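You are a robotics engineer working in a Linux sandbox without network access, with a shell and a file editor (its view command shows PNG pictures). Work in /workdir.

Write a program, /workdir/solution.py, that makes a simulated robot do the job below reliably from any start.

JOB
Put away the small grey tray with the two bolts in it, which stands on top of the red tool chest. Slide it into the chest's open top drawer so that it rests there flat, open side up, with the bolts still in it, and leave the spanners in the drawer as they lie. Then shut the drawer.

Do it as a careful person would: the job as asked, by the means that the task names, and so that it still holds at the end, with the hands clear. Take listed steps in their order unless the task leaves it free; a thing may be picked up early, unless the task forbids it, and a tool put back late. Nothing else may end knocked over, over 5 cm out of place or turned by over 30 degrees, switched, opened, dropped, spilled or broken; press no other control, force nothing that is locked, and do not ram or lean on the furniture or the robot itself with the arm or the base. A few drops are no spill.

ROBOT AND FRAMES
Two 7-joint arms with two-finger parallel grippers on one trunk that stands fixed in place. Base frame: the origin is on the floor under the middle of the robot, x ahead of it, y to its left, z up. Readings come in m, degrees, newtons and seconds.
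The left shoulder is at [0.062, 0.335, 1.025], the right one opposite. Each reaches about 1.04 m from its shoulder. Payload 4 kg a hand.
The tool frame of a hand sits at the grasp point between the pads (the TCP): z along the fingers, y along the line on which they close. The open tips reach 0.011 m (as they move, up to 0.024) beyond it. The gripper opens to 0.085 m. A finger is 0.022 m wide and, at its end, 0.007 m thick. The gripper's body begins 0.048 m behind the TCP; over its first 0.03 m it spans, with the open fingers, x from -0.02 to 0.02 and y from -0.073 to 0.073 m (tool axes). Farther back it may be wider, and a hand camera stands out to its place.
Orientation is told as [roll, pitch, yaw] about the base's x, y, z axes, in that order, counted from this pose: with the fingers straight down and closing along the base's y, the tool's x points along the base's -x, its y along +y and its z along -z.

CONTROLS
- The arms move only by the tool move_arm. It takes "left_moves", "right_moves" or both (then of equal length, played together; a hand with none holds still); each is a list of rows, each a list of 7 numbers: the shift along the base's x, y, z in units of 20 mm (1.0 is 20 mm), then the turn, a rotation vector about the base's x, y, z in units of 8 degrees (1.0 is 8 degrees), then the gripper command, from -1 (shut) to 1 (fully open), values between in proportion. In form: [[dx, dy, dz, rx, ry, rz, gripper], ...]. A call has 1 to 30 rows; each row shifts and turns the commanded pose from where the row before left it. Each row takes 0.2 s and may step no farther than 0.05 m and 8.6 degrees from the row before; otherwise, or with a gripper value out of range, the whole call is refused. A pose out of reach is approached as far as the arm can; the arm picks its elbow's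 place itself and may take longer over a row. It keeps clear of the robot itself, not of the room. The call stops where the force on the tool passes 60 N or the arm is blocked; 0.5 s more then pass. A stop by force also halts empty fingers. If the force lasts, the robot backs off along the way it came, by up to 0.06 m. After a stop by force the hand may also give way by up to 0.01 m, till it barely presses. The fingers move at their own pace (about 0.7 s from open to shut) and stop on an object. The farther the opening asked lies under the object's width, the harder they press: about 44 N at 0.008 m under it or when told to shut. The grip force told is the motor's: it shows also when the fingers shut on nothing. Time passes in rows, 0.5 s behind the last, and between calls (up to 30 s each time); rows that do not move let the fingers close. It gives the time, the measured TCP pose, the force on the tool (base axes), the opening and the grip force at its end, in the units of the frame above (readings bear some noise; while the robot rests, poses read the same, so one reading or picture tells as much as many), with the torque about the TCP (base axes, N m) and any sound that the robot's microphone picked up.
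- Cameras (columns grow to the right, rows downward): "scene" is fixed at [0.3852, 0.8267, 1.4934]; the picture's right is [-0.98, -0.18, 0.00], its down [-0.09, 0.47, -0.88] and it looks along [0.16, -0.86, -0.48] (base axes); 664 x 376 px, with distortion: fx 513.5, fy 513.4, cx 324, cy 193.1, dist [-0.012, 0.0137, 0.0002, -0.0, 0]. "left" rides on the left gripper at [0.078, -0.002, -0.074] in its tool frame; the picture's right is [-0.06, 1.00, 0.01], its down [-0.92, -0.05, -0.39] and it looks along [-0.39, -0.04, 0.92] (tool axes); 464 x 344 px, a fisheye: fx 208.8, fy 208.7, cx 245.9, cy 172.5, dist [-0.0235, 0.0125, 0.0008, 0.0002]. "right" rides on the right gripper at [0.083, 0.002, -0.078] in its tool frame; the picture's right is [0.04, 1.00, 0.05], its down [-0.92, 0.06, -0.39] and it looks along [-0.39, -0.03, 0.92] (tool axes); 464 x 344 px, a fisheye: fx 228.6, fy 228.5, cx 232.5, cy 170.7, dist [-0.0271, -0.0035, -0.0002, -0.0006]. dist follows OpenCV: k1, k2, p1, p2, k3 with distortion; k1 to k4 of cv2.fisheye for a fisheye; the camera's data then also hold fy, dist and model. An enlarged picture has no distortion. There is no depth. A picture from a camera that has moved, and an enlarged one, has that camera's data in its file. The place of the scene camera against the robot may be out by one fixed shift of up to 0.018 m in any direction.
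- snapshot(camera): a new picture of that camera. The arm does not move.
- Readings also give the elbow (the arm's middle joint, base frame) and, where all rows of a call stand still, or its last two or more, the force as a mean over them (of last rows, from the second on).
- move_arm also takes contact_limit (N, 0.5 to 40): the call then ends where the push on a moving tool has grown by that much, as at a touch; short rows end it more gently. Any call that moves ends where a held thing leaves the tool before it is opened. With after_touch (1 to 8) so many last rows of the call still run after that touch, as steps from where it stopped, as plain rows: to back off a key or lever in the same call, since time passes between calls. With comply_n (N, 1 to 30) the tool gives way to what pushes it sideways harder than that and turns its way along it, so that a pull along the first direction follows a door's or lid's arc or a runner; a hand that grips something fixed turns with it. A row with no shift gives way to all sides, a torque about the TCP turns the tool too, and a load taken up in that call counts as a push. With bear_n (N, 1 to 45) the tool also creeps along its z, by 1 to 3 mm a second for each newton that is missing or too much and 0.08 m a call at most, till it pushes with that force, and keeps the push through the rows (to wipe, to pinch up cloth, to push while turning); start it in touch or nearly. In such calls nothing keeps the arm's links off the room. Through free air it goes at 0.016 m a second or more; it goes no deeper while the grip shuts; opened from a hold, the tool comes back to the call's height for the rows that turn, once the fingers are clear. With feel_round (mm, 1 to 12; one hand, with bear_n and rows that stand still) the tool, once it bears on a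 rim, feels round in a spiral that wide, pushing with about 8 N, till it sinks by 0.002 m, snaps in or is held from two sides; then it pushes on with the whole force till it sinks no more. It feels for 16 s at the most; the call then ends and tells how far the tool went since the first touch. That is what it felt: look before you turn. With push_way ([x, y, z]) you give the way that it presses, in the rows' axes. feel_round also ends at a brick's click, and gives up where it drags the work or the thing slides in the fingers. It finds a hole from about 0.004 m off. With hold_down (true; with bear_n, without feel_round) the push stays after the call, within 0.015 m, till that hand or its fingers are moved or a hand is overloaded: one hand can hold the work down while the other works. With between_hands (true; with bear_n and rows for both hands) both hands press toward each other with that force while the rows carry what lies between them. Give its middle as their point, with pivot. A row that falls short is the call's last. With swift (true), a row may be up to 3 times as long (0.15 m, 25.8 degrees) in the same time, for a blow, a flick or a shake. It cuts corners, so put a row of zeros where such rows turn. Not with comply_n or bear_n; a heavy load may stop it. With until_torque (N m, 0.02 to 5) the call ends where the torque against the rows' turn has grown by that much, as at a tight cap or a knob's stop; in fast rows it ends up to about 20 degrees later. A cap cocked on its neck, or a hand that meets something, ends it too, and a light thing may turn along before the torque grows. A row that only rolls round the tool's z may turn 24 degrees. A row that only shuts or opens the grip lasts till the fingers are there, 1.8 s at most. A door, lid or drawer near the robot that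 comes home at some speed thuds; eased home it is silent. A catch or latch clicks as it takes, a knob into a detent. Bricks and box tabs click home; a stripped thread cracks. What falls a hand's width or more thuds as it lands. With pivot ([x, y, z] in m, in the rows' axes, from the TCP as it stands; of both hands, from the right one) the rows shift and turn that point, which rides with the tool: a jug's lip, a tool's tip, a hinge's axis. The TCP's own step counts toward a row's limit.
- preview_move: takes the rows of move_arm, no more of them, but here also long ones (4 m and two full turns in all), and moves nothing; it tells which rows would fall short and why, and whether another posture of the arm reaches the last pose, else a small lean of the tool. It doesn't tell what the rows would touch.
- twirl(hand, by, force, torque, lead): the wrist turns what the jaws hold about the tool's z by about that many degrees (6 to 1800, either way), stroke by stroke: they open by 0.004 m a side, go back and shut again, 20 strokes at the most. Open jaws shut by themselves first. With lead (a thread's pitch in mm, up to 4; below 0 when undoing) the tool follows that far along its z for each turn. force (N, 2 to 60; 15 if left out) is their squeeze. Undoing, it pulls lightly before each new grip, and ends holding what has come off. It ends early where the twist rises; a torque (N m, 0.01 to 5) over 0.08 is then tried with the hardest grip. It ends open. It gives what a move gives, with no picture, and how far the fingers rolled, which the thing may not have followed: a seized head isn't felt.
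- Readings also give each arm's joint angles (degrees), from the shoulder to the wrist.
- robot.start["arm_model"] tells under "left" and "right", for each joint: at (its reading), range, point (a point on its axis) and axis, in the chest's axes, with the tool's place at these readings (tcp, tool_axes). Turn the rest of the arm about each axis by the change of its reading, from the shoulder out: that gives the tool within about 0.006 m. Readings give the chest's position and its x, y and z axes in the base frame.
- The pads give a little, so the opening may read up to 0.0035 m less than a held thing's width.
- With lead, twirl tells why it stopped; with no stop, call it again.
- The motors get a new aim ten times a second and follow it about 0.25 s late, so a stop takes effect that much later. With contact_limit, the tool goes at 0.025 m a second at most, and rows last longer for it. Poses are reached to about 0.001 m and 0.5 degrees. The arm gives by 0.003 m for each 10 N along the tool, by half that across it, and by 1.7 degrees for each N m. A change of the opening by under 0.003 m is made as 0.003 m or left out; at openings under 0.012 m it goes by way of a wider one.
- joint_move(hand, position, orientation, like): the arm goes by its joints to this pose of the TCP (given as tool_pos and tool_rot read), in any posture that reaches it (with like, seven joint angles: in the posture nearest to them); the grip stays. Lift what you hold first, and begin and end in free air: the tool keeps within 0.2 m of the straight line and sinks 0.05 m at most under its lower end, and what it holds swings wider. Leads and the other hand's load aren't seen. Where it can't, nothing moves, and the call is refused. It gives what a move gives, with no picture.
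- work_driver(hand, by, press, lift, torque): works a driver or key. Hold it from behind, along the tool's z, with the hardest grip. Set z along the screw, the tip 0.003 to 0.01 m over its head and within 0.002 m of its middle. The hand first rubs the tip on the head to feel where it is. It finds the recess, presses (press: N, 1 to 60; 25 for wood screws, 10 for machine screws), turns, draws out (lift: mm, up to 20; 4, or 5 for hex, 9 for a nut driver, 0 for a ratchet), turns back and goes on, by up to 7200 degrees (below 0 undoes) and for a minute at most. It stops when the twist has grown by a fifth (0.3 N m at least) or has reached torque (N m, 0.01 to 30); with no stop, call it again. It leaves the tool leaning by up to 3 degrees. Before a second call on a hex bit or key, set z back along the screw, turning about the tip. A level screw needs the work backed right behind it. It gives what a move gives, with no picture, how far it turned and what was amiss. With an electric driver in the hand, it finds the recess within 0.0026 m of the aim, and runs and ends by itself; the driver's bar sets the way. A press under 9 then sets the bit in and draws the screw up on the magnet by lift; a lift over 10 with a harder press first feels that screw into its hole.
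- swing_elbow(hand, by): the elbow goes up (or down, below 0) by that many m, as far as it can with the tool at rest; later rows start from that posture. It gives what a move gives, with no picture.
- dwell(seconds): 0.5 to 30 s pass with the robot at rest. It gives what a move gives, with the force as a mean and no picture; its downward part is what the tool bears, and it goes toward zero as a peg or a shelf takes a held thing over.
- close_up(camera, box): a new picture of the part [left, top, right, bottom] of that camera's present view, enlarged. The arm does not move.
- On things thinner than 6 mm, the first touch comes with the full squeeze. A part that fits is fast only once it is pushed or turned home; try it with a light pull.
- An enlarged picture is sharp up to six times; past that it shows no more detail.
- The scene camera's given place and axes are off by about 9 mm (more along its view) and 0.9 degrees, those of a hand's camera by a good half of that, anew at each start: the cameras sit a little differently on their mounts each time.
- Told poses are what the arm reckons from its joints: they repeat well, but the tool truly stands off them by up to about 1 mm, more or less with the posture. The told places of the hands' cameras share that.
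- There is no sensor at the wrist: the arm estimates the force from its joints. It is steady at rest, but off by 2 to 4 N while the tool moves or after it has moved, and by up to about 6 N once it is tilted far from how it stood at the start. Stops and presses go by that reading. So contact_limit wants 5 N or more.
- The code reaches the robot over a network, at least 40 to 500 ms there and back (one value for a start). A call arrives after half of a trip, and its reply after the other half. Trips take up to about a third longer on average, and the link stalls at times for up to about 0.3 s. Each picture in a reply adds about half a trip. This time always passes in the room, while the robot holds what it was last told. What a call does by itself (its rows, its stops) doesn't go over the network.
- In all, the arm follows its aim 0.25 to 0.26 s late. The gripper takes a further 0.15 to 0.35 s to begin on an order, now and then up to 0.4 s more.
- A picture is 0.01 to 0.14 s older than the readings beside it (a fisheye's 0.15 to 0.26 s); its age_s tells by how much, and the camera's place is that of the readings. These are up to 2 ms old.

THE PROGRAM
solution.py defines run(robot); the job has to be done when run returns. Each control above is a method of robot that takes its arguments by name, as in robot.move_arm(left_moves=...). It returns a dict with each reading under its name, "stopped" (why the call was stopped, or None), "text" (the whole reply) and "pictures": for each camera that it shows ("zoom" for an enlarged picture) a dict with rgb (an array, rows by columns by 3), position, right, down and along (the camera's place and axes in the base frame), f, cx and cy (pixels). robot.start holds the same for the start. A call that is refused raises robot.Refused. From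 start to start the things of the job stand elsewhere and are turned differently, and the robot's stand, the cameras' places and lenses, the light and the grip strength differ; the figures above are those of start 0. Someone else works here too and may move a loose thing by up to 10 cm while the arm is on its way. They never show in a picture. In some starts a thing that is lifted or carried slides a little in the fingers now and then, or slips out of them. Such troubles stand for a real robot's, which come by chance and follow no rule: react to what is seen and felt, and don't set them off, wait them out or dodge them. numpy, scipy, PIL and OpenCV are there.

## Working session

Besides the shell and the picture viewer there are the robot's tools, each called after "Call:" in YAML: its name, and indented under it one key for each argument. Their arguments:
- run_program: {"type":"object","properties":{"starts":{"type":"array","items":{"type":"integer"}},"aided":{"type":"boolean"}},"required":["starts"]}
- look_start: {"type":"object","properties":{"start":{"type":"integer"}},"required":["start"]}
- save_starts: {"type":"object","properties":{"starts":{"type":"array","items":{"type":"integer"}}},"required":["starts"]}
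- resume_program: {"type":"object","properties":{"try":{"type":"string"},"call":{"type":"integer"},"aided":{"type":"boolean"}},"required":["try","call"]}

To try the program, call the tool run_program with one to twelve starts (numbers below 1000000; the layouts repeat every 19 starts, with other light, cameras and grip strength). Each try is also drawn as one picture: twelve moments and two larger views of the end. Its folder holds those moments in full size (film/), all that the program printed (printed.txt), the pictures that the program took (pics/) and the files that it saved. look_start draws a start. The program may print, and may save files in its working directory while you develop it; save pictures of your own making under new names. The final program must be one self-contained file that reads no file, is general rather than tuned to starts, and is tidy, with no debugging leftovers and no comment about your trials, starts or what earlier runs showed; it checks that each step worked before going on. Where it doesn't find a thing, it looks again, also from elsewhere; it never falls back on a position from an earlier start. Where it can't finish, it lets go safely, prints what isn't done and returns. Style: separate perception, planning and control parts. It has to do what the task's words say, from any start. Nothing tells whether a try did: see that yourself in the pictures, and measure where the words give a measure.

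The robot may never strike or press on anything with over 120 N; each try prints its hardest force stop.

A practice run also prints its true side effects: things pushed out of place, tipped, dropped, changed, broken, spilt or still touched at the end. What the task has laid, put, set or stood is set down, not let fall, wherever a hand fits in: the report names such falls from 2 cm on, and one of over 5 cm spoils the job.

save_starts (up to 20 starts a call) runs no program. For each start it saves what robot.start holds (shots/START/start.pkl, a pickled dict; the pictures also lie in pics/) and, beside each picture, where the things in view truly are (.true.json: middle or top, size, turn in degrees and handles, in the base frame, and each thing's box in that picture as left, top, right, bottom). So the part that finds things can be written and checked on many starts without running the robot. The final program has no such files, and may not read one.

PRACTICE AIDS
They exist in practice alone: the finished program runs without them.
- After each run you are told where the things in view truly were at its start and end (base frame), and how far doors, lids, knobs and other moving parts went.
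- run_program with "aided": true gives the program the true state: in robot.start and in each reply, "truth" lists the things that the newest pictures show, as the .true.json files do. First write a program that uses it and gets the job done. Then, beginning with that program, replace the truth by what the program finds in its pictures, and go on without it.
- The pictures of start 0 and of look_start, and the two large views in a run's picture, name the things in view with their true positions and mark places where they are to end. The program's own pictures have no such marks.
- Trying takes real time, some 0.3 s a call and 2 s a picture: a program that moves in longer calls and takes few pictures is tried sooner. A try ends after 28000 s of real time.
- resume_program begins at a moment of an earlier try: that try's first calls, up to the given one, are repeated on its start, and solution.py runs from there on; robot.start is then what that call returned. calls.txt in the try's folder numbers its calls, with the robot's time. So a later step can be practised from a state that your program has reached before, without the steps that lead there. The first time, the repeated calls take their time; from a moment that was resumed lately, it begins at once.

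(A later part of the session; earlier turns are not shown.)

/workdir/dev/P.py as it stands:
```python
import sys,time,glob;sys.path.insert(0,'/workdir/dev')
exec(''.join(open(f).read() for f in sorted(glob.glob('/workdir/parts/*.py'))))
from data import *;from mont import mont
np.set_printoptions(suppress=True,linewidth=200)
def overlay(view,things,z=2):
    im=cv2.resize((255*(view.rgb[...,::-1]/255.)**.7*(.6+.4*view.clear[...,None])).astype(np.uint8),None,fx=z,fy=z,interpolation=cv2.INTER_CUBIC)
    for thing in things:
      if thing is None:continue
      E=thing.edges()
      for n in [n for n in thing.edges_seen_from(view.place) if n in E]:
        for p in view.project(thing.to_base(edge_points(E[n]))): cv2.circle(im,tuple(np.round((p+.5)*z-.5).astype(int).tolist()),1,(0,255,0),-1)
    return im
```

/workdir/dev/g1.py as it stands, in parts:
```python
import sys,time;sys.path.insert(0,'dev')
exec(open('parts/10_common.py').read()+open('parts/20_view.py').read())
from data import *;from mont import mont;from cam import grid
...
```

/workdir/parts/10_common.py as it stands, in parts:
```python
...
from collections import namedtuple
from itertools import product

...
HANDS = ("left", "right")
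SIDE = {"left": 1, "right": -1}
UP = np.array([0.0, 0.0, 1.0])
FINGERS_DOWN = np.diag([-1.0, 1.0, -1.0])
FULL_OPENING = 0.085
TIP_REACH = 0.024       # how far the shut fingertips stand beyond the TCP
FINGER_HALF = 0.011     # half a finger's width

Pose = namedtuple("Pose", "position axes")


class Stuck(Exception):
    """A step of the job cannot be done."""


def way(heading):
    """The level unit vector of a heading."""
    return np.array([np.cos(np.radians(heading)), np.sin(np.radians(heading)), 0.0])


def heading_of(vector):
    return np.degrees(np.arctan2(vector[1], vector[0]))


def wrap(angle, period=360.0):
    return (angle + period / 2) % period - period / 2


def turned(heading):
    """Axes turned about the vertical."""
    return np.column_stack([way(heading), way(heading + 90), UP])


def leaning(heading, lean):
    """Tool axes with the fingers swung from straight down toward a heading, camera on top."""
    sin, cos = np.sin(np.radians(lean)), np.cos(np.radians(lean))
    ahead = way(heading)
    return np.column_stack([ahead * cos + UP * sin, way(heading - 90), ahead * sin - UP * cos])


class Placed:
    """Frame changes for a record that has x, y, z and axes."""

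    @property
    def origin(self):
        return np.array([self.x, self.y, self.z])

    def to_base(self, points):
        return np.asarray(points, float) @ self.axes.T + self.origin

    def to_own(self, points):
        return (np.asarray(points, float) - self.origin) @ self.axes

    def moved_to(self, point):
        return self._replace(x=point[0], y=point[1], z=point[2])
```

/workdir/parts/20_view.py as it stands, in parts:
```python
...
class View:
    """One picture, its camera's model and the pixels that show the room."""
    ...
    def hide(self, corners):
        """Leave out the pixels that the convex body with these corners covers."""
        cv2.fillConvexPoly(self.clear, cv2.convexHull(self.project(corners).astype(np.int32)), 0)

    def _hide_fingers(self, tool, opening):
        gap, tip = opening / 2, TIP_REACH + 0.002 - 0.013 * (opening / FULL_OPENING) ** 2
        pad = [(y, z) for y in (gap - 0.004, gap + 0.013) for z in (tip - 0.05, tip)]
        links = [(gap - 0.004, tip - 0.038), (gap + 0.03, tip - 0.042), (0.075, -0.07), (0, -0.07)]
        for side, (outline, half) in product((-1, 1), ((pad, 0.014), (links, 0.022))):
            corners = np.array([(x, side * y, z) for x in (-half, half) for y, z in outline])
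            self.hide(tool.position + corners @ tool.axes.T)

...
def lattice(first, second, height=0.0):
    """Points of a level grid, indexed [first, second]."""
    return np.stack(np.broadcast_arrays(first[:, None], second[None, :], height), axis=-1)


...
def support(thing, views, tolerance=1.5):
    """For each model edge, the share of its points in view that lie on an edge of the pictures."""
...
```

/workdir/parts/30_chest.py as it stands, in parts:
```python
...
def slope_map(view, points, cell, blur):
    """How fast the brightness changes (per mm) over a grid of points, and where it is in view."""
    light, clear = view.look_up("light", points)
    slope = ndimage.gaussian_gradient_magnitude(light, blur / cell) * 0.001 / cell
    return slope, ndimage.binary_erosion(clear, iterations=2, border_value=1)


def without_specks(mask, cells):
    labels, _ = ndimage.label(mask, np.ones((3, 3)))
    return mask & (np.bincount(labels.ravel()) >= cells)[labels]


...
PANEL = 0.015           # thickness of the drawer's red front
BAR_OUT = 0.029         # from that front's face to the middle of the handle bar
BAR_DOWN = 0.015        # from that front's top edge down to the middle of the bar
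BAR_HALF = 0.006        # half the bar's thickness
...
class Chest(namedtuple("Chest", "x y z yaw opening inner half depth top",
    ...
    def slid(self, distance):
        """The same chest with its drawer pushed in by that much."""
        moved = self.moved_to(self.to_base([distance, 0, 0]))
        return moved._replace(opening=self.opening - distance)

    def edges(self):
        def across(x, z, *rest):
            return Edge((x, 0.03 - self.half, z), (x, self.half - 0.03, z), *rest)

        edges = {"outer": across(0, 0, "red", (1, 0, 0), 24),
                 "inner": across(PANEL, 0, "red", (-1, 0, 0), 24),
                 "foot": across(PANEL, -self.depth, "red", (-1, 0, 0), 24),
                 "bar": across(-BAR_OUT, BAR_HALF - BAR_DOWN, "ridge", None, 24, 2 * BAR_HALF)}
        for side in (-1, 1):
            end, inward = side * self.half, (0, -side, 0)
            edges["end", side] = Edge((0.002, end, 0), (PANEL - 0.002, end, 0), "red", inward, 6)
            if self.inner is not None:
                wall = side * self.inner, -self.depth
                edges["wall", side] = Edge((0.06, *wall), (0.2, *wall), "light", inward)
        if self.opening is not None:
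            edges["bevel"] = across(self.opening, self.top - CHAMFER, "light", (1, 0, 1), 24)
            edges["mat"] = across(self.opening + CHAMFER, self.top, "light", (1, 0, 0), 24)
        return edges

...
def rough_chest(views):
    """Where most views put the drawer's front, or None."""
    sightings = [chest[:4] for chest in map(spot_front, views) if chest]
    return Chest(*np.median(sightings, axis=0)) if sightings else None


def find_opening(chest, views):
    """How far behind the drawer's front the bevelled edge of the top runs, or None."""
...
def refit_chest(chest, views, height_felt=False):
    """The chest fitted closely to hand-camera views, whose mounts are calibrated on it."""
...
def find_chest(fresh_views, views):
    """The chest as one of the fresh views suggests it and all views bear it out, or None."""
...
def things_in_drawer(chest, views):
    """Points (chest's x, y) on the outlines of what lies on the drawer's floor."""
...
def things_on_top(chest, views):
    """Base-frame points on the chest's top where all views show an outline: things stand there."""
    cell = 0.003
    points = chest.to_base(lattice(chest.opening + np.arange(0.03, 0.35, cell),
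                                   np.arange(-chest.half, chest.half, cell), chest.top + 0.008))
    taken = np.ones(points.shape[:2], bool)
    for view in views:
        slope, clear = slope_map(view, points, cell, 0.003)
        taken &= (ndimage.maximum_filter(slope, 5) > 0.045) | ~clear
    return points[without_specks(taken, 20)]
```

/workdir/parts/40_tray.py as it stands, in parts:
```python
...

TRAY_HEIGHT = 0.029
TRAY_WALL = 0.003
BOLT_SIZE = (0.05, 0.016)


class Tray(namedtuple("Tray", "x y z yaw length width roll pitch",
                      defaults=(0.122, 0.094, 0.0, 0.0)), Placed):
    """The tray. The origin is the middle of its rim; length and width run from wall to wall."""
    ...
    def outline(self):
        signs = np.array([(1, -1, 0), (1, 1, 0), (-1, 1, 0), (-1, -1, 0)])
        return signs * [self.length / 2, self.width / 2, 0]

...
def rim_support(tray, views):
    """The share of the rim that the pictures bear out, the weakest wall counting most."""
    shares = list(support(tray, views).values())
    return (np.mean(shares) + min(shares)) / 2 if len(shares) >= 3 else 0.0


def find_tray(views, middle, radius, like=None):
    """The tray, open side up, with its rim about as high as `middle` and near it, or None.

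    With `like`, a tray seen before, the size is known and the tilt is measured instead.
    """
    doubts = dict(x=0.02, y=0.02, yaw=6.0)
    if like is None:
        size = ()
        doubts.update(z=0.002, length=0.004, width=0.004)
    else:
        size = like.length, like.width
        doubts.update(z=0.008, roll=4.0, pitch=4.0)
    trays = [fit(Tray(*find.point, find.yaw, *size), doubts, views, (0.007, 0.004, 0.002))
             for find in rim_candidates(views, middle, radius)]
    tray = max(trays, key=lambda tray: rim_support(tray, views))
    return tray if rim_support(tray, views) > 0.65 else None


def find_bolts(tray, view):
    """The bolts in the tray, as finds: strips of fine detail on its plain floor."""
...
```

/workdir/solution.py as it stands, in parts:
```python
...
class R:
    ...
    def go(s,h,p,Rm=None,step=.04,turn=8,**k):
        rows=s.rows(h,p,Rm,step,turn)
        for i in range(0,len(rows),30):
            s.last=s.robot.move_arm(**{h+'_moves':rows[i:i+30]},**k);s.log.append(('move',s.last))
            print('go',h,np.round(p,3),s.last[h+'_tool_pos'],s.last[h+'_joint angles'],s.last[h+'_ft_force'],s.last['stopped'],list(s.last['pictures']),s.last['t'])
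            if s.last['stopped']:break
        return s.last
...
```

View /workdir/dev/a.png

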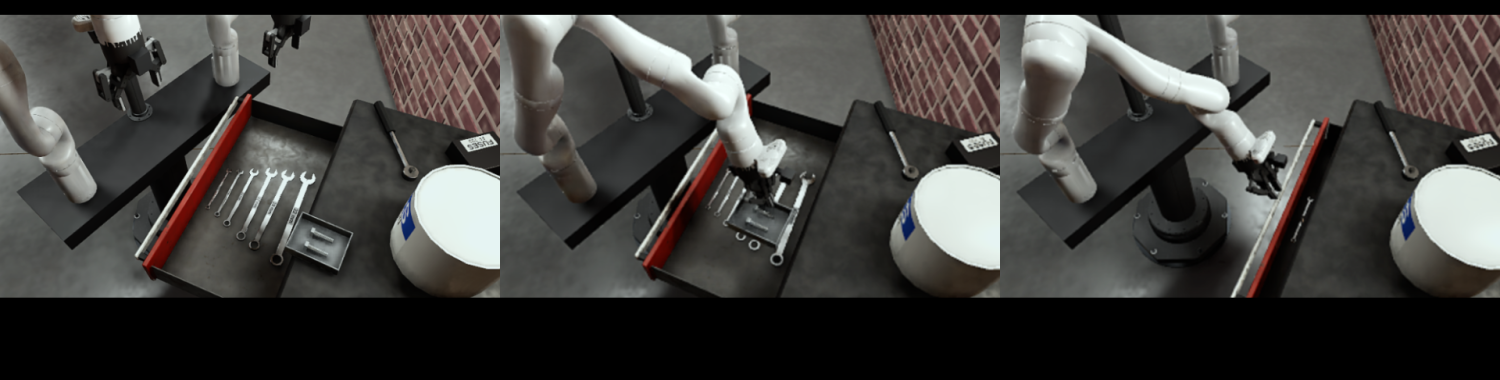

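```bash
cd /workdir && python - <<'E'
p='parts/10_common.py';s=open(p).read()
s=s.replace('''    def moved_to(self, point):''','''    def pose_to_base(self, pose):
        return Pose(self.to_base(pose.position), self.axes @ pose.axes)

    def pose_to_own(self, pose):
        return Pose(self.to_own(pose.position), self.axes.T @ pose.axes)

    def moved_to(self, point):''')
s=s.replace('''Pose = namedtuple("Pose", "position axes")


class Stuck(Exception):
    """A step of the job cannot be done."""
''','''
class Pose(namedtuple("Pose", "position axes")):
    """A tool's place and axes."""

    def shifted(self, shift):
        return Pose(self.position + shift, self.axes)

    def turn_to(self, other):
        return Rotation.from_matrix(other.axes @ self.axes.T)

    def near(self, other, distance, angle):
        return (np.linalg.norm(other.position - self.position) < distance
                and np.degrees(self.turn_to(other).magnitude()) < angle)


class Setback(Exception):
    """A step of the job did not work."""
''')
s=s.replace('''class Placed:''','''def box_distance(points, low, high):
    """Distance from an upright box; below zero inside it."""
    beyond = np.maximum(low - points, points - high)
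    return np.linalg.norm(np.maximum(beyond, 0), axis=-1) + np.minimum(beyond.max(-1), 0)


class Placed:''')
open(p,'w').write(s)

p='parts/40_tray.py';s=open(p).read()
s=s.replace('''TRAY_HEIGHT = 0.029
''','''TRAY_HEIGHT = 0.027     # from the tray's foot to the bright line of its rim
''').replace('''BOLT_SIZE = (0.05, 0.016)
''','''BOLT_SIZE = (0.05, 0.016)
BOLT_MIN = 0.3
''')
s=s.replace('''    def edges(self):
        corners = self.outline''','''    def corners(self, margin=0.0):
        """Base-frame corners of the box that holds the tray."""
        rim = self.outline + np.sign(self.outline) * (margin + TRAY_WALL / 2)
        return self.to_base(np.vstack([rim + UP * margin, rim - UP * TRAY_HEIGHT]))

    def edges(self):
        corners = self.outline''')
open(p,'w').write(s)

p='parts/20_view.py';s=open(p).read()
s=s.replace('''    def _hide_fingers(''','''    def without(self, corners):
        """A copy of the view with such a body left out."""
        view = copy(self)
        view.clear = self.clear.copy()
        view.hide(corners)
        return view

    def _hide_fingers(''')
open(p,'w').write(s)
p='parts/10_common.py';s=open(p).read()
s=s.replace("from itertools import product","from copy import copy\nfrom itertools import product")
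open(p,'w').write(s)
E
cat > parts/50_plan.py <<'E'
# ==================================================================================================
# Planning
# ==================================================================================================

SHOULDER = {hand: np.array([0.062, 0.335 * SIDE[hand], 1.025]) for hand in HANDS}
UPPER_ARM, FOREARM, WRIST_BACK = 0.42, 0.314, 0.31
WRIST_SPAN = (0.28, 0.72)       # least and greatest distance from shoulder to wrist
WRIST_BEND = 110
MAST_ROOM = 0.15                # the wrist keeps this far from the middle of the robot

# Spheres (x, y, z, radius) that cover fingers, gripper, camera and wrist in the tool's frame.
HAND_SPHERES = np.array(
    [(0, side * y, z, radius) for side in (-1, 1) for y, z, radius in
     [(0.011, 0.013, 0.011), (0.011, -0.005, 0.011), (0.018, -0.025, 0.017),
      (0.033, -0.048, 0.02), (0.047, -0.072, 0.021)]]
    + [(0, 0, z, 0.042) for z in np.arange(-0.105, -0.3, -0.03)]
    + [(0.056, y, -0.152, 0.026) for y in (-0.028, 0, 0.028)]
    + [(-0.046, 0, -0.102, 0.025), (0.083, 0, -0.097, 0.026), (0, 0, -WRIST_BACK, 0.06)])

PINCH_OPENING = 0.02
TIP_GAP = 0.007                 # from the tray's foot up to the pinching fingertips
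HOVER = 0.05                    # height over the pinch from which the hand takes a last look
TALL_THING = 0.17               # height allowed for whatever else stands on the top
AMPLE_ROOM = 0.028
PUSH_LEAN = 30
PUSH_STANDOFF = 0.027           # from the TCP to the middle of the bar that the fingers push

# Where a pair of hand cameras stands: x, y of the left one and z in the chest's frame, how far
# they look ahead from straight down, and how far they may be turned from the chest's heading.
Station = namedtuple("Station", "x y z pitch slant")
Transfer = namedtuple("Transfer", "score hand pinch goal")
Push = namedtuple("Push", "score hand start home")


def viewpoint(chest, hand, eye, station):
    """The tool pose that brings a hand's camera (`eye`, in the tool's frame) to a station."""
    place = chest.to_base([station.x, SIDE[hand] * station.y, station.z])
    slant = wrap(heading_of(place - SHOULDER[hand]) - chest.yaw)
    bracket = np.degrees(np.arctan2(-eye.axes[0, 2], eye.axes[2, 2]))
    axes = leaning(chest.yaw + np.clip(slant, -station.slant, station.slant),
                   station.pitch + bracket)
    return within_span(hand, Pose(place - axes @ eye.position, axes))


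def within_span(hand, pose):
    """The pose, shifted just so far that the arm is neither folded nor stretched out."""
    arm = pose.position - WRIST_BACK * pose.axes[:, 2] - SHOULDER[hand]
    span = np.linalg.norm(arm)
    return pose.shifted(arm * (np.clip(span, WRIST_SPAN[0] + 0.02, WRIST_SPAN[1] - 0.02) / span - 1))


def lookout(hand, heading):
    """A high pose near the shoulder from which the hand's camera looks out along a heading."""
    return Pose(SHOULDER[hand] + 0.38 * way(heading) + 0.2 * UP, leaning(heading, 35))


def parking(chest, hand):
    toward = heading_of(chest.to_base([chest.opening / 2, 0, 0]) - SHOULDER[hand])
    return lookout(hand, toward + 55 * SIDE[hand])


def reach_margin(hand, pose):
    """About how far the tool may stray from a pose before the arm meets one of its limits."""
    wrist = pose.position - WRIST_BACK * pose.axes[:, 2]
    arm = wrist - SHOULDER[hand]
    span = np.linalg.norm(arm, axis=-1, keepdims=True)
    outward = arm / span
    upward = UP - outward * outward[..., 2:]
    upward /= np.linalg.norm(upward, axis=-1, keepdims=True)
    along = (UPPER_ARM ** 2 - FOREARM ** 2 + span ** 2) / (2 * span)
    elbow = outward * along + upward * np.sqrt(np.maximum(UPPER_ARM ** 2 - along ** 2, 0))
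    bend = np.arccos(np.clip((arm - elbow) @ pose.axes[:, 2] / FOREARM, -1, 1))
    return np.min([span[..., 0] - WRIST_SPAN[0], WRIST_SPAN[1] - span[..., 0],
                   (np.radians(WRIST_BEND) - bend) * FOREARM,
                   np.linalg.norm(wrist[..., :2], axis=-1) - MAST_ROOM], axis=0)


def hand_centres(pose):
    return pose.position[..., None, :] + HAND_SPHERES[:, :3] @ pose.axes.T


def hand_room(chest, pose):
    """The least gap between the hand and the drawer's front, its sides or the chest's top."""
    centres = chest.to_own(hand_centres(pose))
    centres[..., 1] = abs(centres[..., 1])
    boxes = [((-BAR_OUT - BAR_HALF, -1, -1), (PANEL, chest.half, 0)),
             ((0, chest.inner, -1), (1, chest.half, 0)),
             ((chest.opening, -1, -1), (1, 1, chest.top))]
    gaps = np.min([box_distance(centres, *box) for box in boxes], axis=0)
    return (gaps - HAND_SPHERES[:, 3]).min(-1)


def room_among(things, pose):
    """The least gap between the hand and columns that stand on these base-frame points."""
    offsets = hand_centres(pose)[:, None] - things
    offsets[..., 2] -= np.clip(offsets[..., 2], 0, TALL_THING)
    gaps = np.linalg.norm(offsets, axis=-1) - HAND_SPHERES[:, 3:]
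    return gaps.min(initial=AMPLE_ROOM)


def finger_room(bolts, pose):
    """The least gap between the open fingertips and the bolts."""
    half = (FINGER_HALF, PINCH_OPENING / 2 + 0.007)
    tips = [(x, y, TIP_REACH) for x in (-half[0], 0, half[0]) for y in (-half[1], 0, half[1])]
    tips = pose.position + tips @ pose.axes.T
    size = np.array(BOLT_SIZE) / 2
    return min((box_distance(((tips - bolt.point) @ turned(bolt.yaw))[:, :2], -size, size).min()
                for bolt in bolts), default=AMPLE_ROOM)


class Floor:
    """The drawer's floor in the open, with each spot's distance from walls and spanners."""

    CELL = 0.003

    def __init__(self, chest, taken):
        self.chest = chest
        self.points = lattice(np.arange(PANEL, chest.opening, self.CELL),
                              np.arange(-chest.inner, chest.inner, self.CELL),
                              TRAY_HEIGHT - chest.depth)
        free = np.pad(np.ones(np.subtract(self.points.shape[:2], 2), bool), 1)
        cells = np.round((taken - self.points[0, 0, :2]) / self.CELL).astype(int)
        free[tuple(np.minimum(cells, np.subtract(free.shape, 1)).T)] = False
        self.room = np.float32(ndimage.distance_transform_edt(free) * self.CELL)
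        self.taken = chest.to_base(np.column_stack([taken, np.full(len(taken), -chest.depth)]))

    def berths(self, tray, yaw):
        """The roomiest places (base frame) for the tray's rim at a yaw, and the room at each."""
        ticks = np.arange(-30, 31) * self.CELL
        own = lattice(ticks, ticks) @ turned(yaw - self.chest.yaw)
        footprint = np.all(abs(own) <= tray.outline[1] + TRAY_WALL, axis=-1)
        room = cv2.erode(self.room, np.uint8(footprint))[::2, ::2]
        good = room >= np.clip(room.max() - 0.008, 0.005, AMPLE_ROOM - 0.006)
        return self.chest.to_base(self.points[::2, ::2][good]), room[good]

    def bears(self, tray):
        """Whether the tray rests flat on bare floor."""
        height = self.chest.to_own(tray.origin)[2] + self.chest.depth - TRAY_HEIGHT
        under = np.all(abs(tray.to_own(self.taken)[:, :2]) < tray.outline[1, :2] - 0.004, axis=1)
        return tray.tilt < 4 and abs(height) < 0.008 and under.sum() < 10


def pinch_pose(tray, pinch):
    """The tool pose for a pinch: (wall, which way along it the fingers lean, how far)."""
    wall, sense, lean = pinch
    heading = 90 * (wall + sense)
    axes = leaning(heading, lean)
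    drop = FINGER_HALF * axes[2, 0] - TIP_REACH * axes[2, 2]
    middle = (tray.outline[wall] + tray.outline[(wall + 1) % 4]) / 2
    position = (middle - way(heading) * np.sin(np.radians(lean)) * TIP_REACH / 2
                + UP * (TIP_GAP + drop - TRAY_HEIGHT))
    return tray.pose_to_base(Pose(position, axes))


def plan_transfers(floor, tray, bolts, things):
    """Ways to pinch the tray and set it on the drawer's floor, the best first."""
    chest = floor.chest
    berths = {turn: floor.berths(tray, tray.yaw + turn) for turn in range(0, 180, 6)}
    transfers = []
    for pinch in product(range(4), (-1, 1), range(15, 60, 5)):
        wall, sense, lean = pinch
        grasp = pinch_pose(tray, pinch)
        slant = wrap(tray.yaw + 90 * (wall + sense) - chest.yaw)
        margins = {hand: reach_margin(hand, grasp.shifted([[0], [HOVER]] * UP)).min()
                   for hand in HANDS}
        hands = [hand for hand in HANDS if margins[hand] > 0]
        if not hands or abs(slant) > 135 or hand_room(chest, grasp) < 0.004:
            continue
        merit = (0.5 * room_among(things, grasp) + 2 * min(finger_room(bolts, grasp), 0.002)
                 - 0.0002 * lean)
        for turn in range(-132, 133, 6):
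            places, room = berths[turn % 180]
            if abs(slant + turn) > 110 or not len(places):
                continue
            goal = Tray(0, 0, 0, tray.yaw + turn, tray.length, tray.width)
            release = pinch_pose(goal, pinch).shifted(places)
            gap = np.minimum(hand_room(chest, release), room)
            scores = (np.minimum(gap, AMPLE_ROOM) + 0.2 * room + merit - 0.00005 * abs(turn)
                      - 0.04 * np.linalg.norm(places - tray.origin, axis=1))
            over = release.shifted(UP * (chest.depth + chest.top))
            for hand in hands:
                margin = np.minimum(reach_margin(hand, release), reach_margin(hand, over))
                total = scores + 0.2 * np.minimum(margin, min(margins[hand], 0.03))
                total[(margin < 0) | (gap < 0.005)] = -np.inf
                best = total.argmax()
                if np.isfinite(total[best]):
                    transfers.append(Transfer(total[best], hand, pinch, goal.moved_to(places[best])))
    return sorted(transfers, key=lambda transfer: -transfer.score)


def way_out(chest, tray):
    """The shift that frees the tray: off the top by its front edge, or up from the drawer's floor."""
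    x, _, z = chest.to_own(tray.origin)
    if z < chest.top:
        return UP * (TRAY_HEIGHT + 0.03 - z)
    beyond = x + np.linalg.norm(tray.outline[0]) + 0.015 - chest.opening
    return -way(chest.yaw) * beyond


def plan_pushes(chest, near_hand):
    """Ways to push the handle bar with the fingers' sides till the drawer is home, the best first."""
    pushes = []
    for hand, y, lean in product(HANDS, np.arange(-0.2, 0.21, 0.02), range(10, PUSH_LEAN + 1, 5)):
        touch = chest.to_base([-BAR_OUT - PUSH_STANDOFF, y, -BAR_DOWN])
        start = Pose(touch - way(chest.yaw) * 0.025, leaning(chest.yaw, lean))
        home = Pose(touch + way(chest.yaw) * chest.opening, leaning(chest.yaw, PUSH_LEAN))
        margin = min(reach_margin(hand, start), reach_margin(hand, home))
        score = min(margin, 0.05) - 0.1 * abs(y) + 0.0003 * lean + 0.02 * (hand == near_hand)
        if margin > 0.005:
            pushes.append(Push(score, hand, start, home))
    return sorted(pushes, key=lambda push: -push.score)


E
cat > parts/60_rig.py <<'E'
# ==================================================================================================
# Control
# ==================================================================================================

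ROW_SHIFT, ROW_TURN, MOST_ROWS = 0.02, 8.0, 30


class Rig:
    """The robot's arms, grippers and cameras, and their latest readings."""

    def __init__(self, robot):
        self.robot = robot
        self.reading = robot.start
        self.opening = {hand: FULL_OPENING for hand in HANDS}
        self.mounts = {camera: np.zeros(6) for camera in (*HANDS, "scene")}
        self.first_views = {camera: self._as_view(camera, robot.start) for camera in self.mounts}
        self.eye = {}
        for hand in HANDS:
            tool, view = self.pose(hand), self.first_views[hand]
            self.eye[hand] = Pose((view.place - tool.position) @ tool.axes, tool.axes.T @ view.axes)

    def pose(self, hand):
        turn = Rotation.from_euler("xyz", self.reading[f"{hand}_tool_rot"], degrees=True)
        return Pose(np.array(self.reading[f"{hand}_tool_pos"]), turn.as_matrix() @ FINGERS_DOWN)

    def force(self, hand):
        return np.array(self.reading[f"{hand}_ft_force"])

    def holds_wall(self, hand):
        return self.opening[hand] == 0 and 0.001 < self.reading[f"{hand}_grip_width"] < 0.007

    def heard(self, sound):
        return any(sound in line for line in self.reading["text"].splitlines() if "heard" in line)

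    def view(self, camera):
        return self._as_view(camera, self.robot.snapshot(camera=camera))

    def _as_view(self, camera, reply):
        fingers = (self.pose(camera), self.reading[f"{camera}_grip_width"]) if camera in HANDS else ()
        return View(camera, reply["pictures"][camera], self.mounts, *fingers)

    def _step(self, start, end, pivot=(0, 0, 0)):
        """The shift and turn from one pose to another, in the units of a row."""
        turn = start.turn_to(end)
        shift = end.position - start.position + turn.apply(pivot) - pivot
        return np.r_[shift / ROW_SHIFT, turn.as_rotvec(degrees=True) / ROW_TURN]

    def _row(self, hand, step):
        return [*map(float, step), 2 * self.opening[hand] / FULL_OPENING - 1]

    def _play(self, steps, **options):
        """Run rows for one hand or both; returns why they were stopped, or None."""
        count = len(next(iter(steps.values())))
        for first in range(0, count, MOST_ROWS):
            moves = {f"{hand}_moves": [self._row(hand, step) for step in rows[first:first + MOST_ROWS]]
                     for hand, rows in steps.items()}
            self.reading = self.robot.move_arm(**moves, **options)
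            if self.reading["stopped"]:
                break
        return self.reading["stopped"]

    def grip(self, opening, *hands):
        self.opening.update(dict.fromkeys(hands, opening))
        self._play({hand: np.zeros((3, 6)) for hand in hands})

    def travel(self, targets, stride=0.04, pivot=None):
        """Ease one hand or both to their poses through free air, and check that they arrive.

        With `pivot`, that point (from the TCP) goes straight instead of the TCP.
        """
        options = {} if pivot is None else {"pivot": [float(part) for part in pivot]}
        whole = {hand: self._step(self.pose(hand), pose, **options) for hand, pose in targets.items()}
        lengths = [(np.linalg.norm(step[:3]) * ROW_SHIFT / stride, np.linalg.norm(step[3:]))
                   for step in whole.values()]
        time = np.linspace(0, 1, int(1.5 * np.max(lengths)) + 2)
        shares = np.append(np.diff(time ** 2 * (3 - 2 * time)), 0)
        stopped = self._play({hand: np.outer(shares, step) for hand, step in whole.items()}, **options)
        if stopped:
            raise Setback(f"a move was stopped: {stopped}")
        for hand, pose in targets.items():
            if not self.pose(hand).near(pose, 0.008, 4):
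                raise Setback(f"the {hand} hand fell short of a pose")

    def swing(self, hand, pose):
        """Go to a pose by the joints, into a posture with the elbow up and the wrist unwound."""
        arm = pose.position - WRIST_BACK * pose.axes[:, 2] - SHOULDER[hand]
        posture = [float(-SIDE[hand] * heading_of(arm)), 0, 0, 105, 0, 50, 0]
        angles = Rotation.from_matrix(pose.axes @ FINGERS_DOWN).as_euler("xyz", degrees=True)
        self.reading = self.robot.joint_move(hand=hand, position=pose.position.tolist(),
                                             orientation=angles.tolist(), like=posture)

    def feel(self, hand, pose, stride, limit):
        """Go steadily toward a pose till the push has grown by `limit`; whether that stopped it."""
        step = self._step(self.pose(hand), pose)
        count = int(max(np.linalg.norm(step[:3]) * ROW_SHIFT / stride, np.linalg.norm(step[3:]))) + 1
        return bool(self._play({hand: [step / count] * count}, contact_limit=limit))

    def can_follow(self, hand, poses):
        """Whether the arm could go through these poses."""
        steps = [self._step(*pair) for pair in zip([self.pose(hand), *poses], poses)]
        reply = self.robot.preview_move(**{f"{hand}_moves": [self._row(hand, step) for step in steps]})
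        trace("preview", reply)
        return True


E
cat > parts/70_job.py <<'E'
# ==================================================================================================
# The job
# ==================================================================================================

ATTEMPTS = 8
SEARCH_HEADINGS = (0, 45, -45, 0)
FRONT_STATIONS = (Station(-0.03, 0.16, 0.37, 10, 20), Station(-0.06, 0.19, 0.42, 14, 20),
                  Station(0.02, 0.15, 0.40, 5, 20), Station(-0.03, 0.21, 0.45, 10, 20))


class Job:
    def __init__(self, robot):
        self.robot = robot
        self.rig = Rig(robot)
        self.chest = self.floor = self.things = None
        self.views = []
        self.hand = HANDS[0]
        self.trail = []
        self.undone = ["the tray does not rest in the drawer", "the drawer is not shut"]

    # ----- Looking round -----

    def viewpoints(self, chest, station):
        return {hand: viewpoint(chest, hand, self.rig.eye[hand], station) for hand in HANDS}

    def look_from(self, station):
        self.rig.travel(self.viewpoints(self.chest, station))
        return [self.rig.view(hand) for hand in HANDS]

    def top_station(self):
        return Station(self.chest.opening - 0.15, 0.15, self.chest.top + 0.26, 22, 35)

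    def swing_hands(self, targets):
        """Swing both hands round, first the one whose target lies farther from the other hand."""
        def crowding(hand):
            other = self.rig.pose(other_hand(hand))
            return -np.linalg.norm(targets[hand].position - other.position)

        for hand in sorted(HANDS, key=crowding):
            try:
                self.rig.swing(hand, targets[hand])
            except self.robot.Refused:
                self.rig.travel({hand: targets[hand]})

    def find_drawer(self):
        rig = self.rig
        guess = rough_chest(rig.first_views.values())
        self.views = [rig.first_views[hand] for hand in HANDS]
        for heading, station in zip(SEARCH_HEADINGS, FRONT_STATIONS):
            self.swing_hands(self.viewpoints(guess, station) if guess else
                             {hand: lookout(hand, heading) for hand in HANDS})
            rig.grip(0, *HANDS)
            fresh = [rig.view(hand) for hand in HANDS]
            self.views += fresh
            self.chest = find_chest(fresh, self.views)
            trace("chest", self.chest)
            if self.chest:
                return
            guess = rough_chest([*fresh, rig.view("scene")])
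        raise Setback("the open drawer was not found")

    def feel_height(self):
        """Touch the top edge of the drawer's front, which the cameras place least well in height."""
        rig, chest = self.rig, self.chest
        touches = {hand: Pose(chest.to_base([PANEL / 2, 0.17 * SIDE[hand], TIP_REACH]),
                              leaning(heading_of(rig.pose(hand).axes[:, 0]), 0)) for hand in HANDS}
        hand = max(HANDS, key=lambda hand: reach_margin(hand, touches[hand]))
        start, touch = rig.pose(hand), touches[hand]
        above = touch.shifted(UP * 0.03)
        rig.travel({hand: above}, stride=0.03)
        for _ in range(3):
            touched = rig.feel(hand, touch.shifted(UP * -0.018), 0.002, 6)
            error = rig.pose(hand).position[2] - touch.position[2]
            trace("touch", error, rig.force(hand))
            if not touched or error < 0.018:
                break
        rig.travel({hand: above})
        rig.travel({hand: start})
        if not touched or error >= 0.018:
            raise Setback("the drawer's front was not felt where it was seen")
        self.chest = refit_chest(chest._replace(z=chest.z + error), self.views, height_felt=True)

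    def measure_opening(self):
        for station in (None, *FRONT_STATIONS[1:]):
            if station:
                self.views += self.look_from(station._replace(pitch=25))
            opening = find_opening(self.chest, self.views[-2:])
            if opening:
                self.chest = self.chest._replace(opening=opening)
                self.views += self.look_from(self.top_station())
                self.chest = refit_chest(self.chest, self.views, height_felt=True)
                trace("chest", self.chest)
                return
        raise Setback("the edge of the chest's top was not found")

    def search_tray(self, views=None, like=None):
        """Find the tray on the top or, once it has been seen, in the drawer; map what is round it."""
        chest, over_top = self.chest, self.top_station()
        on_top = chest.to_base([chest.opening + 0.12, 0, chest.top + TRAY_HEIGHT])
        in_drawer = chest.to_base([chest.opening / 2, 0, TRAY_HEIGHT - chest.depth])
        for station in (over_top, Station(0.04, 0.15, 0.28, 8, 30),
                        over_top._replace(x=over_top.x + 0.05, y=0.21, z=0.38, pitch=28)):
            views = views or self.look_from(station)
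            tray = find_tray(views, on_top, chest.half)
            if like and not tray:
                tray = find_tray(views, in_drawer, chest.inner, like)
            trace("tray", tray)
            if tray:
                views = [view.without(tray.corners(0.006)) for view in views]
                self.things = things_on_top(chest, views)
                if not self.floor:
                    views += [view.without(tray.corners(0.006)) for view in self.views[-4:-2]]
                    self.floor = Floor(chest, things_in_drawer(chest, views))
                trace("maps", self.things, self.floor.taken)
                return tray
            views = None
        raise Setback("the tray was not found open side up")

    # ----- The tray -----

    def take_turn(self, hand):
        """Park the other hand and bring this one to its place over the drawer."""
        self.hand = hand
        self.rig.travel({hand: self.viewpoints(self.chest, self.top_station())[hand],
                         other_hand(hand): parking(self.chest, other_hand(hand))})

    def rise(self):
        pose = self.rig.pose(self.hand)
        lift = self.chest.z + self.chest.top + 0.11 - pose.position[2]
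        if lift > 0.005:
            self.rig.travel({self.hand: pose.shifted(UP * lift)}, stride=0.03)

    def sight(self, expected, radius, level):
        """The tray and its bolts as the working hand sees them near where they are expected."""
        view = self.rig.view(self.hand)
        tray = find_tray([view], expected.origin, radius, None if level else expected)
        trace("sight", tray)
        if not tray:
            raise Setback("the tray is not where it was expected")
        tray = tray.facing(expected.yaw)
        bolts = find_bolts(tray, view)
        trace("bolts", bolts)
        return tray, bolts

    def approach(self, tray):
        """Hover over the best wall to pinch, following the tray if it has been moved meanwhile."""
        rig, chest = self.rig, self.chest
        on_top = chest.to_own(tray.origin)[2] > chest.top
        bolts, hovering = [], None
        for _ in range(5):
            transfers = plan_transfers(self.floor, tray, bolts, self.things)
            if not transfers:
                raise Setback("no hand can take the tray to a bare part of the drawer")
            kept = [each for each in transfers if (each.hand, each.pinch) == hovering
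                    and each.score > transfers[0].score - 0.004]
            transfer = (kept or transfers)[0]
            trace("plan", transfer)
            hand = transfer.hand
            hover = pinch_pose(tray, transfer.pinch).shifted(UP * HOVER)
            if rig.pose(hand).near(hover, 0.008, 5):
                rig.travel({hand: hover})
                return tray, transfer
            if hovering:
                self.rise()
            if not kept:
                self.take_turn(hand)
            rig.opening[hand] = PINCH_OPENING
            entry = (UP * 0.03 - way(chest.yaw) * 0.06 if on_top else
                     UP * (chest.z + chest.top + 0.05 - hover.position[2]))
            rig.can_follow(hand, [hover.shifted(entry), hover])
            rig.travel({hand: within_span(hand, hover.shifted(entry))})
            rig.travel({hand: hover}, stride=0.02)
            hovering = hand, transfer.pinch
            tray, bolts = self.sight(tray, 0.11, level=on_top)
        raise Setback("the tray does not stay in one place")

    def pinch(self, tray, transfer):
        """Straddle the wall and shut the fingers on it; returns the tray as it then stands."""
        rig, hand = self.rig, self.hand
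        grasp = pinch_pose(tray, transfer.pinch)
        rig.feel(hand, grasp, 0.004, 7)
        if not rig.pose(hand).near(grasp, 0.005, 3):
            raise Setback("the fingers met something on their way down the wall")
        rig.grip(0, hand)
        if not rig.holds_wall(hand):
            raise Setback("the fingers did not shut on the tray's wall")
        held, _ = self.sight(tray, 0.03, level=tray.tilt == 0)
        if not pinch_pose(held, transfer.pinch).near(grasp, 0.012, 8):
            raise Setback("the fingers hold the wall far from its middle")
        return held

    def carry(self, tray, goal):
        """Slide the tray free and bring it over its place; returns the pose that sets it down."""
        rig, hand = self.rig, self.hand
        grasp, shift = rig.pose(hand), way_out(self.chest, tray)
        hold = tray.pose_to_own(grasp)
        self.trail = [grasp]
        if rig.feel(hand, grasp.shifted(shift), 0.005, 15):
            raise Setback(f"the tray did not come free: {rig.reading['stopped']}")
        self.trail.append(rig.pose(hand))
        over = goal._replace(z=tray.z + shift[2])
        rig.travel({hand: over.pose_to_base(hold)}, stride=0.02, pivot=tray.origin - grasp.position)
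        self.trail.append(rig.pose(hand))
        self.check_hold()
        held, _ = self.sight(over, 0.03, level=False)
        return goal.pose_to_base(held.pose_to_own(rig.pose(hand)))

    def check_hold(self):
        if not self.rig.holds_wall(self.hand):
            raise Setback("the tray has left the fingers")

    def set_down(self, release):
        """Lower the tray till the floor bears it, and let go."""
        rig, hand = self.rig, self.hand
        rig.travel({hand: release.shifted(UP * (rig.pose(hand).position - release.position))},
                   stride=0.01)
        blocked = rig.feel(hand, release.shifted(UP * 0.015), 0.005, 10)
        self.check_hold()
        if blocked:
            raise Setback("the tray met something above the drawer's floor")
        landed = rig.feel(hand, release.shifted(UP * -0.012), 0.0015, 6)
        trace("landed", landed, rig.pose(hand).position - release.position, rig.force(hand))
        self.check_hold()
        if not landed:
            raise Setback("the drawer's floor was not felt")
        self.trail = []
        self.let_go()

    def let_go(self):
        """Open the working hand and lift it off; a tray still in the air is taken back first."""
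        rig, hand = self.rig, self.hand
        trail, self.trail = self.trail, []
        if trail and rig.holds_wall(hand):
            for pose in reversed(trail):
                rig.feel(hand, pose.shifted(UP * 0.015), 0.005, 20)
            rig.feel(hand, trail[0].shifted(UP * -0.005), 0.0015, 6)
        rig.grip(PINCH_OPENING, hand)
        rig.travel({hand: rig.pose(hand).shifted(UP * HOVER)}, stride=0.012)

    def stow_tray(self):
        tray = self.search_tray(self.views[-2:])
        for _ in range(ATTEMPTS):
            try:
                tray, transfer = self.approach(tray)
                self.set_down(self.carry(self.pinch(tray, transfer), transfer.goal))
                tray, bolts = self.sight(transfer.goal, 0.04, level=False)
                self.rise()
            except Setback as setback:
                print(f"Looking again, since {setback}.")
                self.let_go()
                self.rise()
                tray = self.search_tray(like=tray)
            if self.floor.bears(tray):
                return
        raise Setback("the tray could not be set down flat in the drawer")

    # ----- The drawer -----

    def shut_drawer(self):
        rig, chest = self.rig, self.chest
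        pushes = plan_pushes(chest, self.hand)
        if not pushes:
            raise Setback("no hand reaches the drawer's handle")
        _, hand, start, home = pushes[0]
        trace("push", pushes[0])
        inward = way(chest.yaw)
        if hand != self.hand:
            self.take_turn(hand)
        rig.opening[hand] = 0
        rig.travel({hand: start.shifted(UP * 0.14), other_hand(hand): parking(chest, other_hand(hand))})
        rig.travel({hand: start}, stride=0.02)
        rig.feel(hand, home.shifted(inward * -0.02), 0.01, 40)
        for limit in (20, 40):
            stopped = rig.feel(hand, home.shifted(inward * 0.02), 0.0015, limit)
            short = (home.position - rig.pose(hand).position) @ inward
            trace("pushed", stopped, short, rig.heard("click"), rig.force(hand) @ inward)
            if rig.heard("click"):
                break
        rig.travel({hand: home.shifted(inward * -0.05)}, stride=0.015)
        rig.travel({hand: within_span(hand, home.shifted(UP * 0.1 - inward * 0.16))})
        view = rig.view(hand)
        trace("shut", support(chest.slid(chest.opening), [view]))

    def run(self):
        try:
            self.find_drawer()
            self.feel_height()
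            self.measure_opening()
            self.stow_tray()
            self.undone.pop(0)
            self.shut_drawer()
            print("The tray rests in the drawer, and the drawer is shut.")
        except (Setback, self.robot.Refused) as trouble:
            print(f"Stopped, since {trouble}. Not done: {'; '.join(self.undone)}.")


def run(robot):
    Job(robot).run()
E
python - <<'E'
p='/workdir/parts/10_common.py';s=open(p).read()
s=s.replace('''def way(heading):''','''def other_hand(hand):
    return HANDS[1 - HANDS.index(hand)]


def way(heading):''')
open(p,'w').write(s)
p='/workdir/parts/40_tray.py';s=open(p).read()
s=s.replace('''    def corners(self''','''    def facing(self, yaw):
        """The same tray, told by whichever of its two yaws is nearer to that one."""
        if abs(wrap(self.yaw - yaw)) < 90:
            return self
        return self._replace(yaw=wrap(self.yaw + 180), roll=-self.roll, pitch=-self.pitch)

    def corners(self''')
s=s.replace('''    return tray if rim_support(tray, views) > 0.65 else None
''','''    trace("support", rim_support(tray, views), tray.z - middle[2])
    if rim_support(tray, views) < 0.65:
        return None
    return tray if like else tray._replace(z=middle[2])
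''')
open(p,'w').write(s)
p='/workdir/parts/30_chest.py';s=open(p).read()
s=s.replace('''    taken = np.ones(points.shape[:2], bool)
    for view in views:
        slope, clear = slope_map(view, points, cell, 0.003)
        taken &= (ndimage.maximum_filter(slope, 5) > 0.045) | ~clear
    return points[without_specks(taken, 20)]
''','''    slopes, clear = map(np.array, zip(*(slope_map(view, points, cell, 0.003) for view in views)))
    outlined = ndimage.maximum_filter(slopes, (1, 5, 5)) > 0.045
    return points[without_specks((outlined | ~clear).all(0) & clear.any(0), 20)]
''')
open(p,'w').write(s)
E
cat > dev/rec.py <<'E'


# ---- dev recorder ----
import pickle as _pk, sys as _sys, time as _tm, traceback as _tb
_LOG=[]
def _plain(a):
    if isinstance(a,tuple): return tuple(_plain(x) for x in a)
    if isinstance(a,list): return [_plain(x) for x in a]
    return a
def _fmt(a):
    if isinstance(a,(tuple,list)): return '('+' '.join(_fmt(x) for x in a)+')'
    if isinstance(a,np.ndarray): return _fmt(a.tolist()) if a.size<8 else 'arr%s'%(a.shape,)
    if isinstance(a,(float,np.floating)): return '%.4f'%a if abs(a)<1.5 else '%.1f'%a
    return str(a)
def trace(tag,*a):
    _LOG.append(('#'+tag,{'pictures':{},'data':_plain(a)}));print('#',tag,*map(_fmt,a))
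class _Proxy:
    def __init__(s,r): s._r=r;s.start=r.start;s.Refused=r.Refused;_LOG.append(('start',r.start))
    def __getattr__(s,n):
        def f(**k):
            st=[x.name for x in _tb.extract_stack() if x.name not in('f','_play','<listcomp>','<dictcomp>','view')]
            try: r=getattr(s._r,n)(**k)
            except s.Refused as e: print('REFUSED',n,e);raise
            _LOG.append(((st[-2] if st[-1] in('sight','look_from') else st[-1]) if n=='snapshot' else n,r))
            if 't' in r and n!='snapshot':
                hs=[h for h in HANDS if h+'_moves' in k or k.get('hand')==h]
                print('%6.1f'%r['t'],'/'.join(st[-2:]),*[(h[0],r[h+'_tool_pos'],[round(x) for x in r[h+'_joint angles']],r[h+'_ft_force'],r[h+'_grip_width']) for h in hs],r['stopped'] or '',*[l for l in r['text'].split('\n') if 'heard' in l or 'short' in l])
            return r
        return f
_run=run
def run(robot):
    _sys.stdout=open('out.txt','w',buffering=1)
    try: _run(_Proxy(robot))
    except Exception: print(_tb.format_exc());raise
    finally: _pk.dump(_LOG,open('log.pkl','wb'))
E
cat > dev/build.sh <<'E'
#!/bin/bash
cd /workdir
if [ "$1" = final ]; then cat parts/*.py | grep -v '^ *trace(' > solution.py; else cat parts/*.py dev/rec.py $1 > solution.py; fi
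python -m py_compile solution.py && wc -l solution.py
E
chmod +x dev/build.sh; dev/build.sh; sed -i 's/^from data import/def trace(*a):pass\nfrom data import/' dev/P.py
```

```text
1285 solution.py
```

Call:
run_program:
  starts: [100]
  aided: true

```text
start 100: the program ran to its end; ended at 111 s after 38 calls; force stops 0; side effects: none; picture: runs/008_start100/film.png
truly, at the start (base frame, m): bolt tray middle [0.808, 0.005, 0.976], turned -75.0 degrees; red chest first drawer inside top [0.626, 0.09, 0.81], turned -68.0 degrees; red chest first drawer middle [0.586, 0.074, 0.835], slid to 0.2797 (shut 0.0, open 0.328); combination spanner middle [0.489, 0.035, 0.813], turned -69.0 degrees; combination spanner middle [0.52, 0.047, 0.813], turned -68.0 degrees; combination spanner middle [0.555, 0.061, 0.813], turned -69.0 degrees
truly, at the end (base frame, m): bolt tray middle [0.956, -0.014, 0.825], turned -159.0 degrees; red chest first drawer middle [0.845, 0.178, 0.835], slid to -0.0 (shut 0.0, open 0.328); combination spanner middle [0.748, 0.139, 0.813], turned -69.0 degrees; combination spanner middle [0.779, 0.152, 0.813], turned -68.0 degrees; combination spanner middle [0.814, 0.166, 0.813], turned -69.0 degrees; ratchet middle [0.789, 0.294, 0.978], turned -101.0 degrees; combination spanner middle [0.86, 0.184, 0.814], turned -68.0 degrees; screwdriver middle [0.717, 0.123, 0.622], turned -66.0 degrees; red chest second drawer middle [0.845, 0.178, 0.735], slid to 0.0 (shut 0.0, open 0.328)
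truly, parts that move: red chest first drawer slides from 0 (shut) to 328 (open) mm: 279.7 at the start, -0 to 279.7 on the way, -0 at the end; red chest second drawer slides from 0 (shut) to 328 (open) mm: 0 at the start, 0 to 0 on the way, 0 at the end
```

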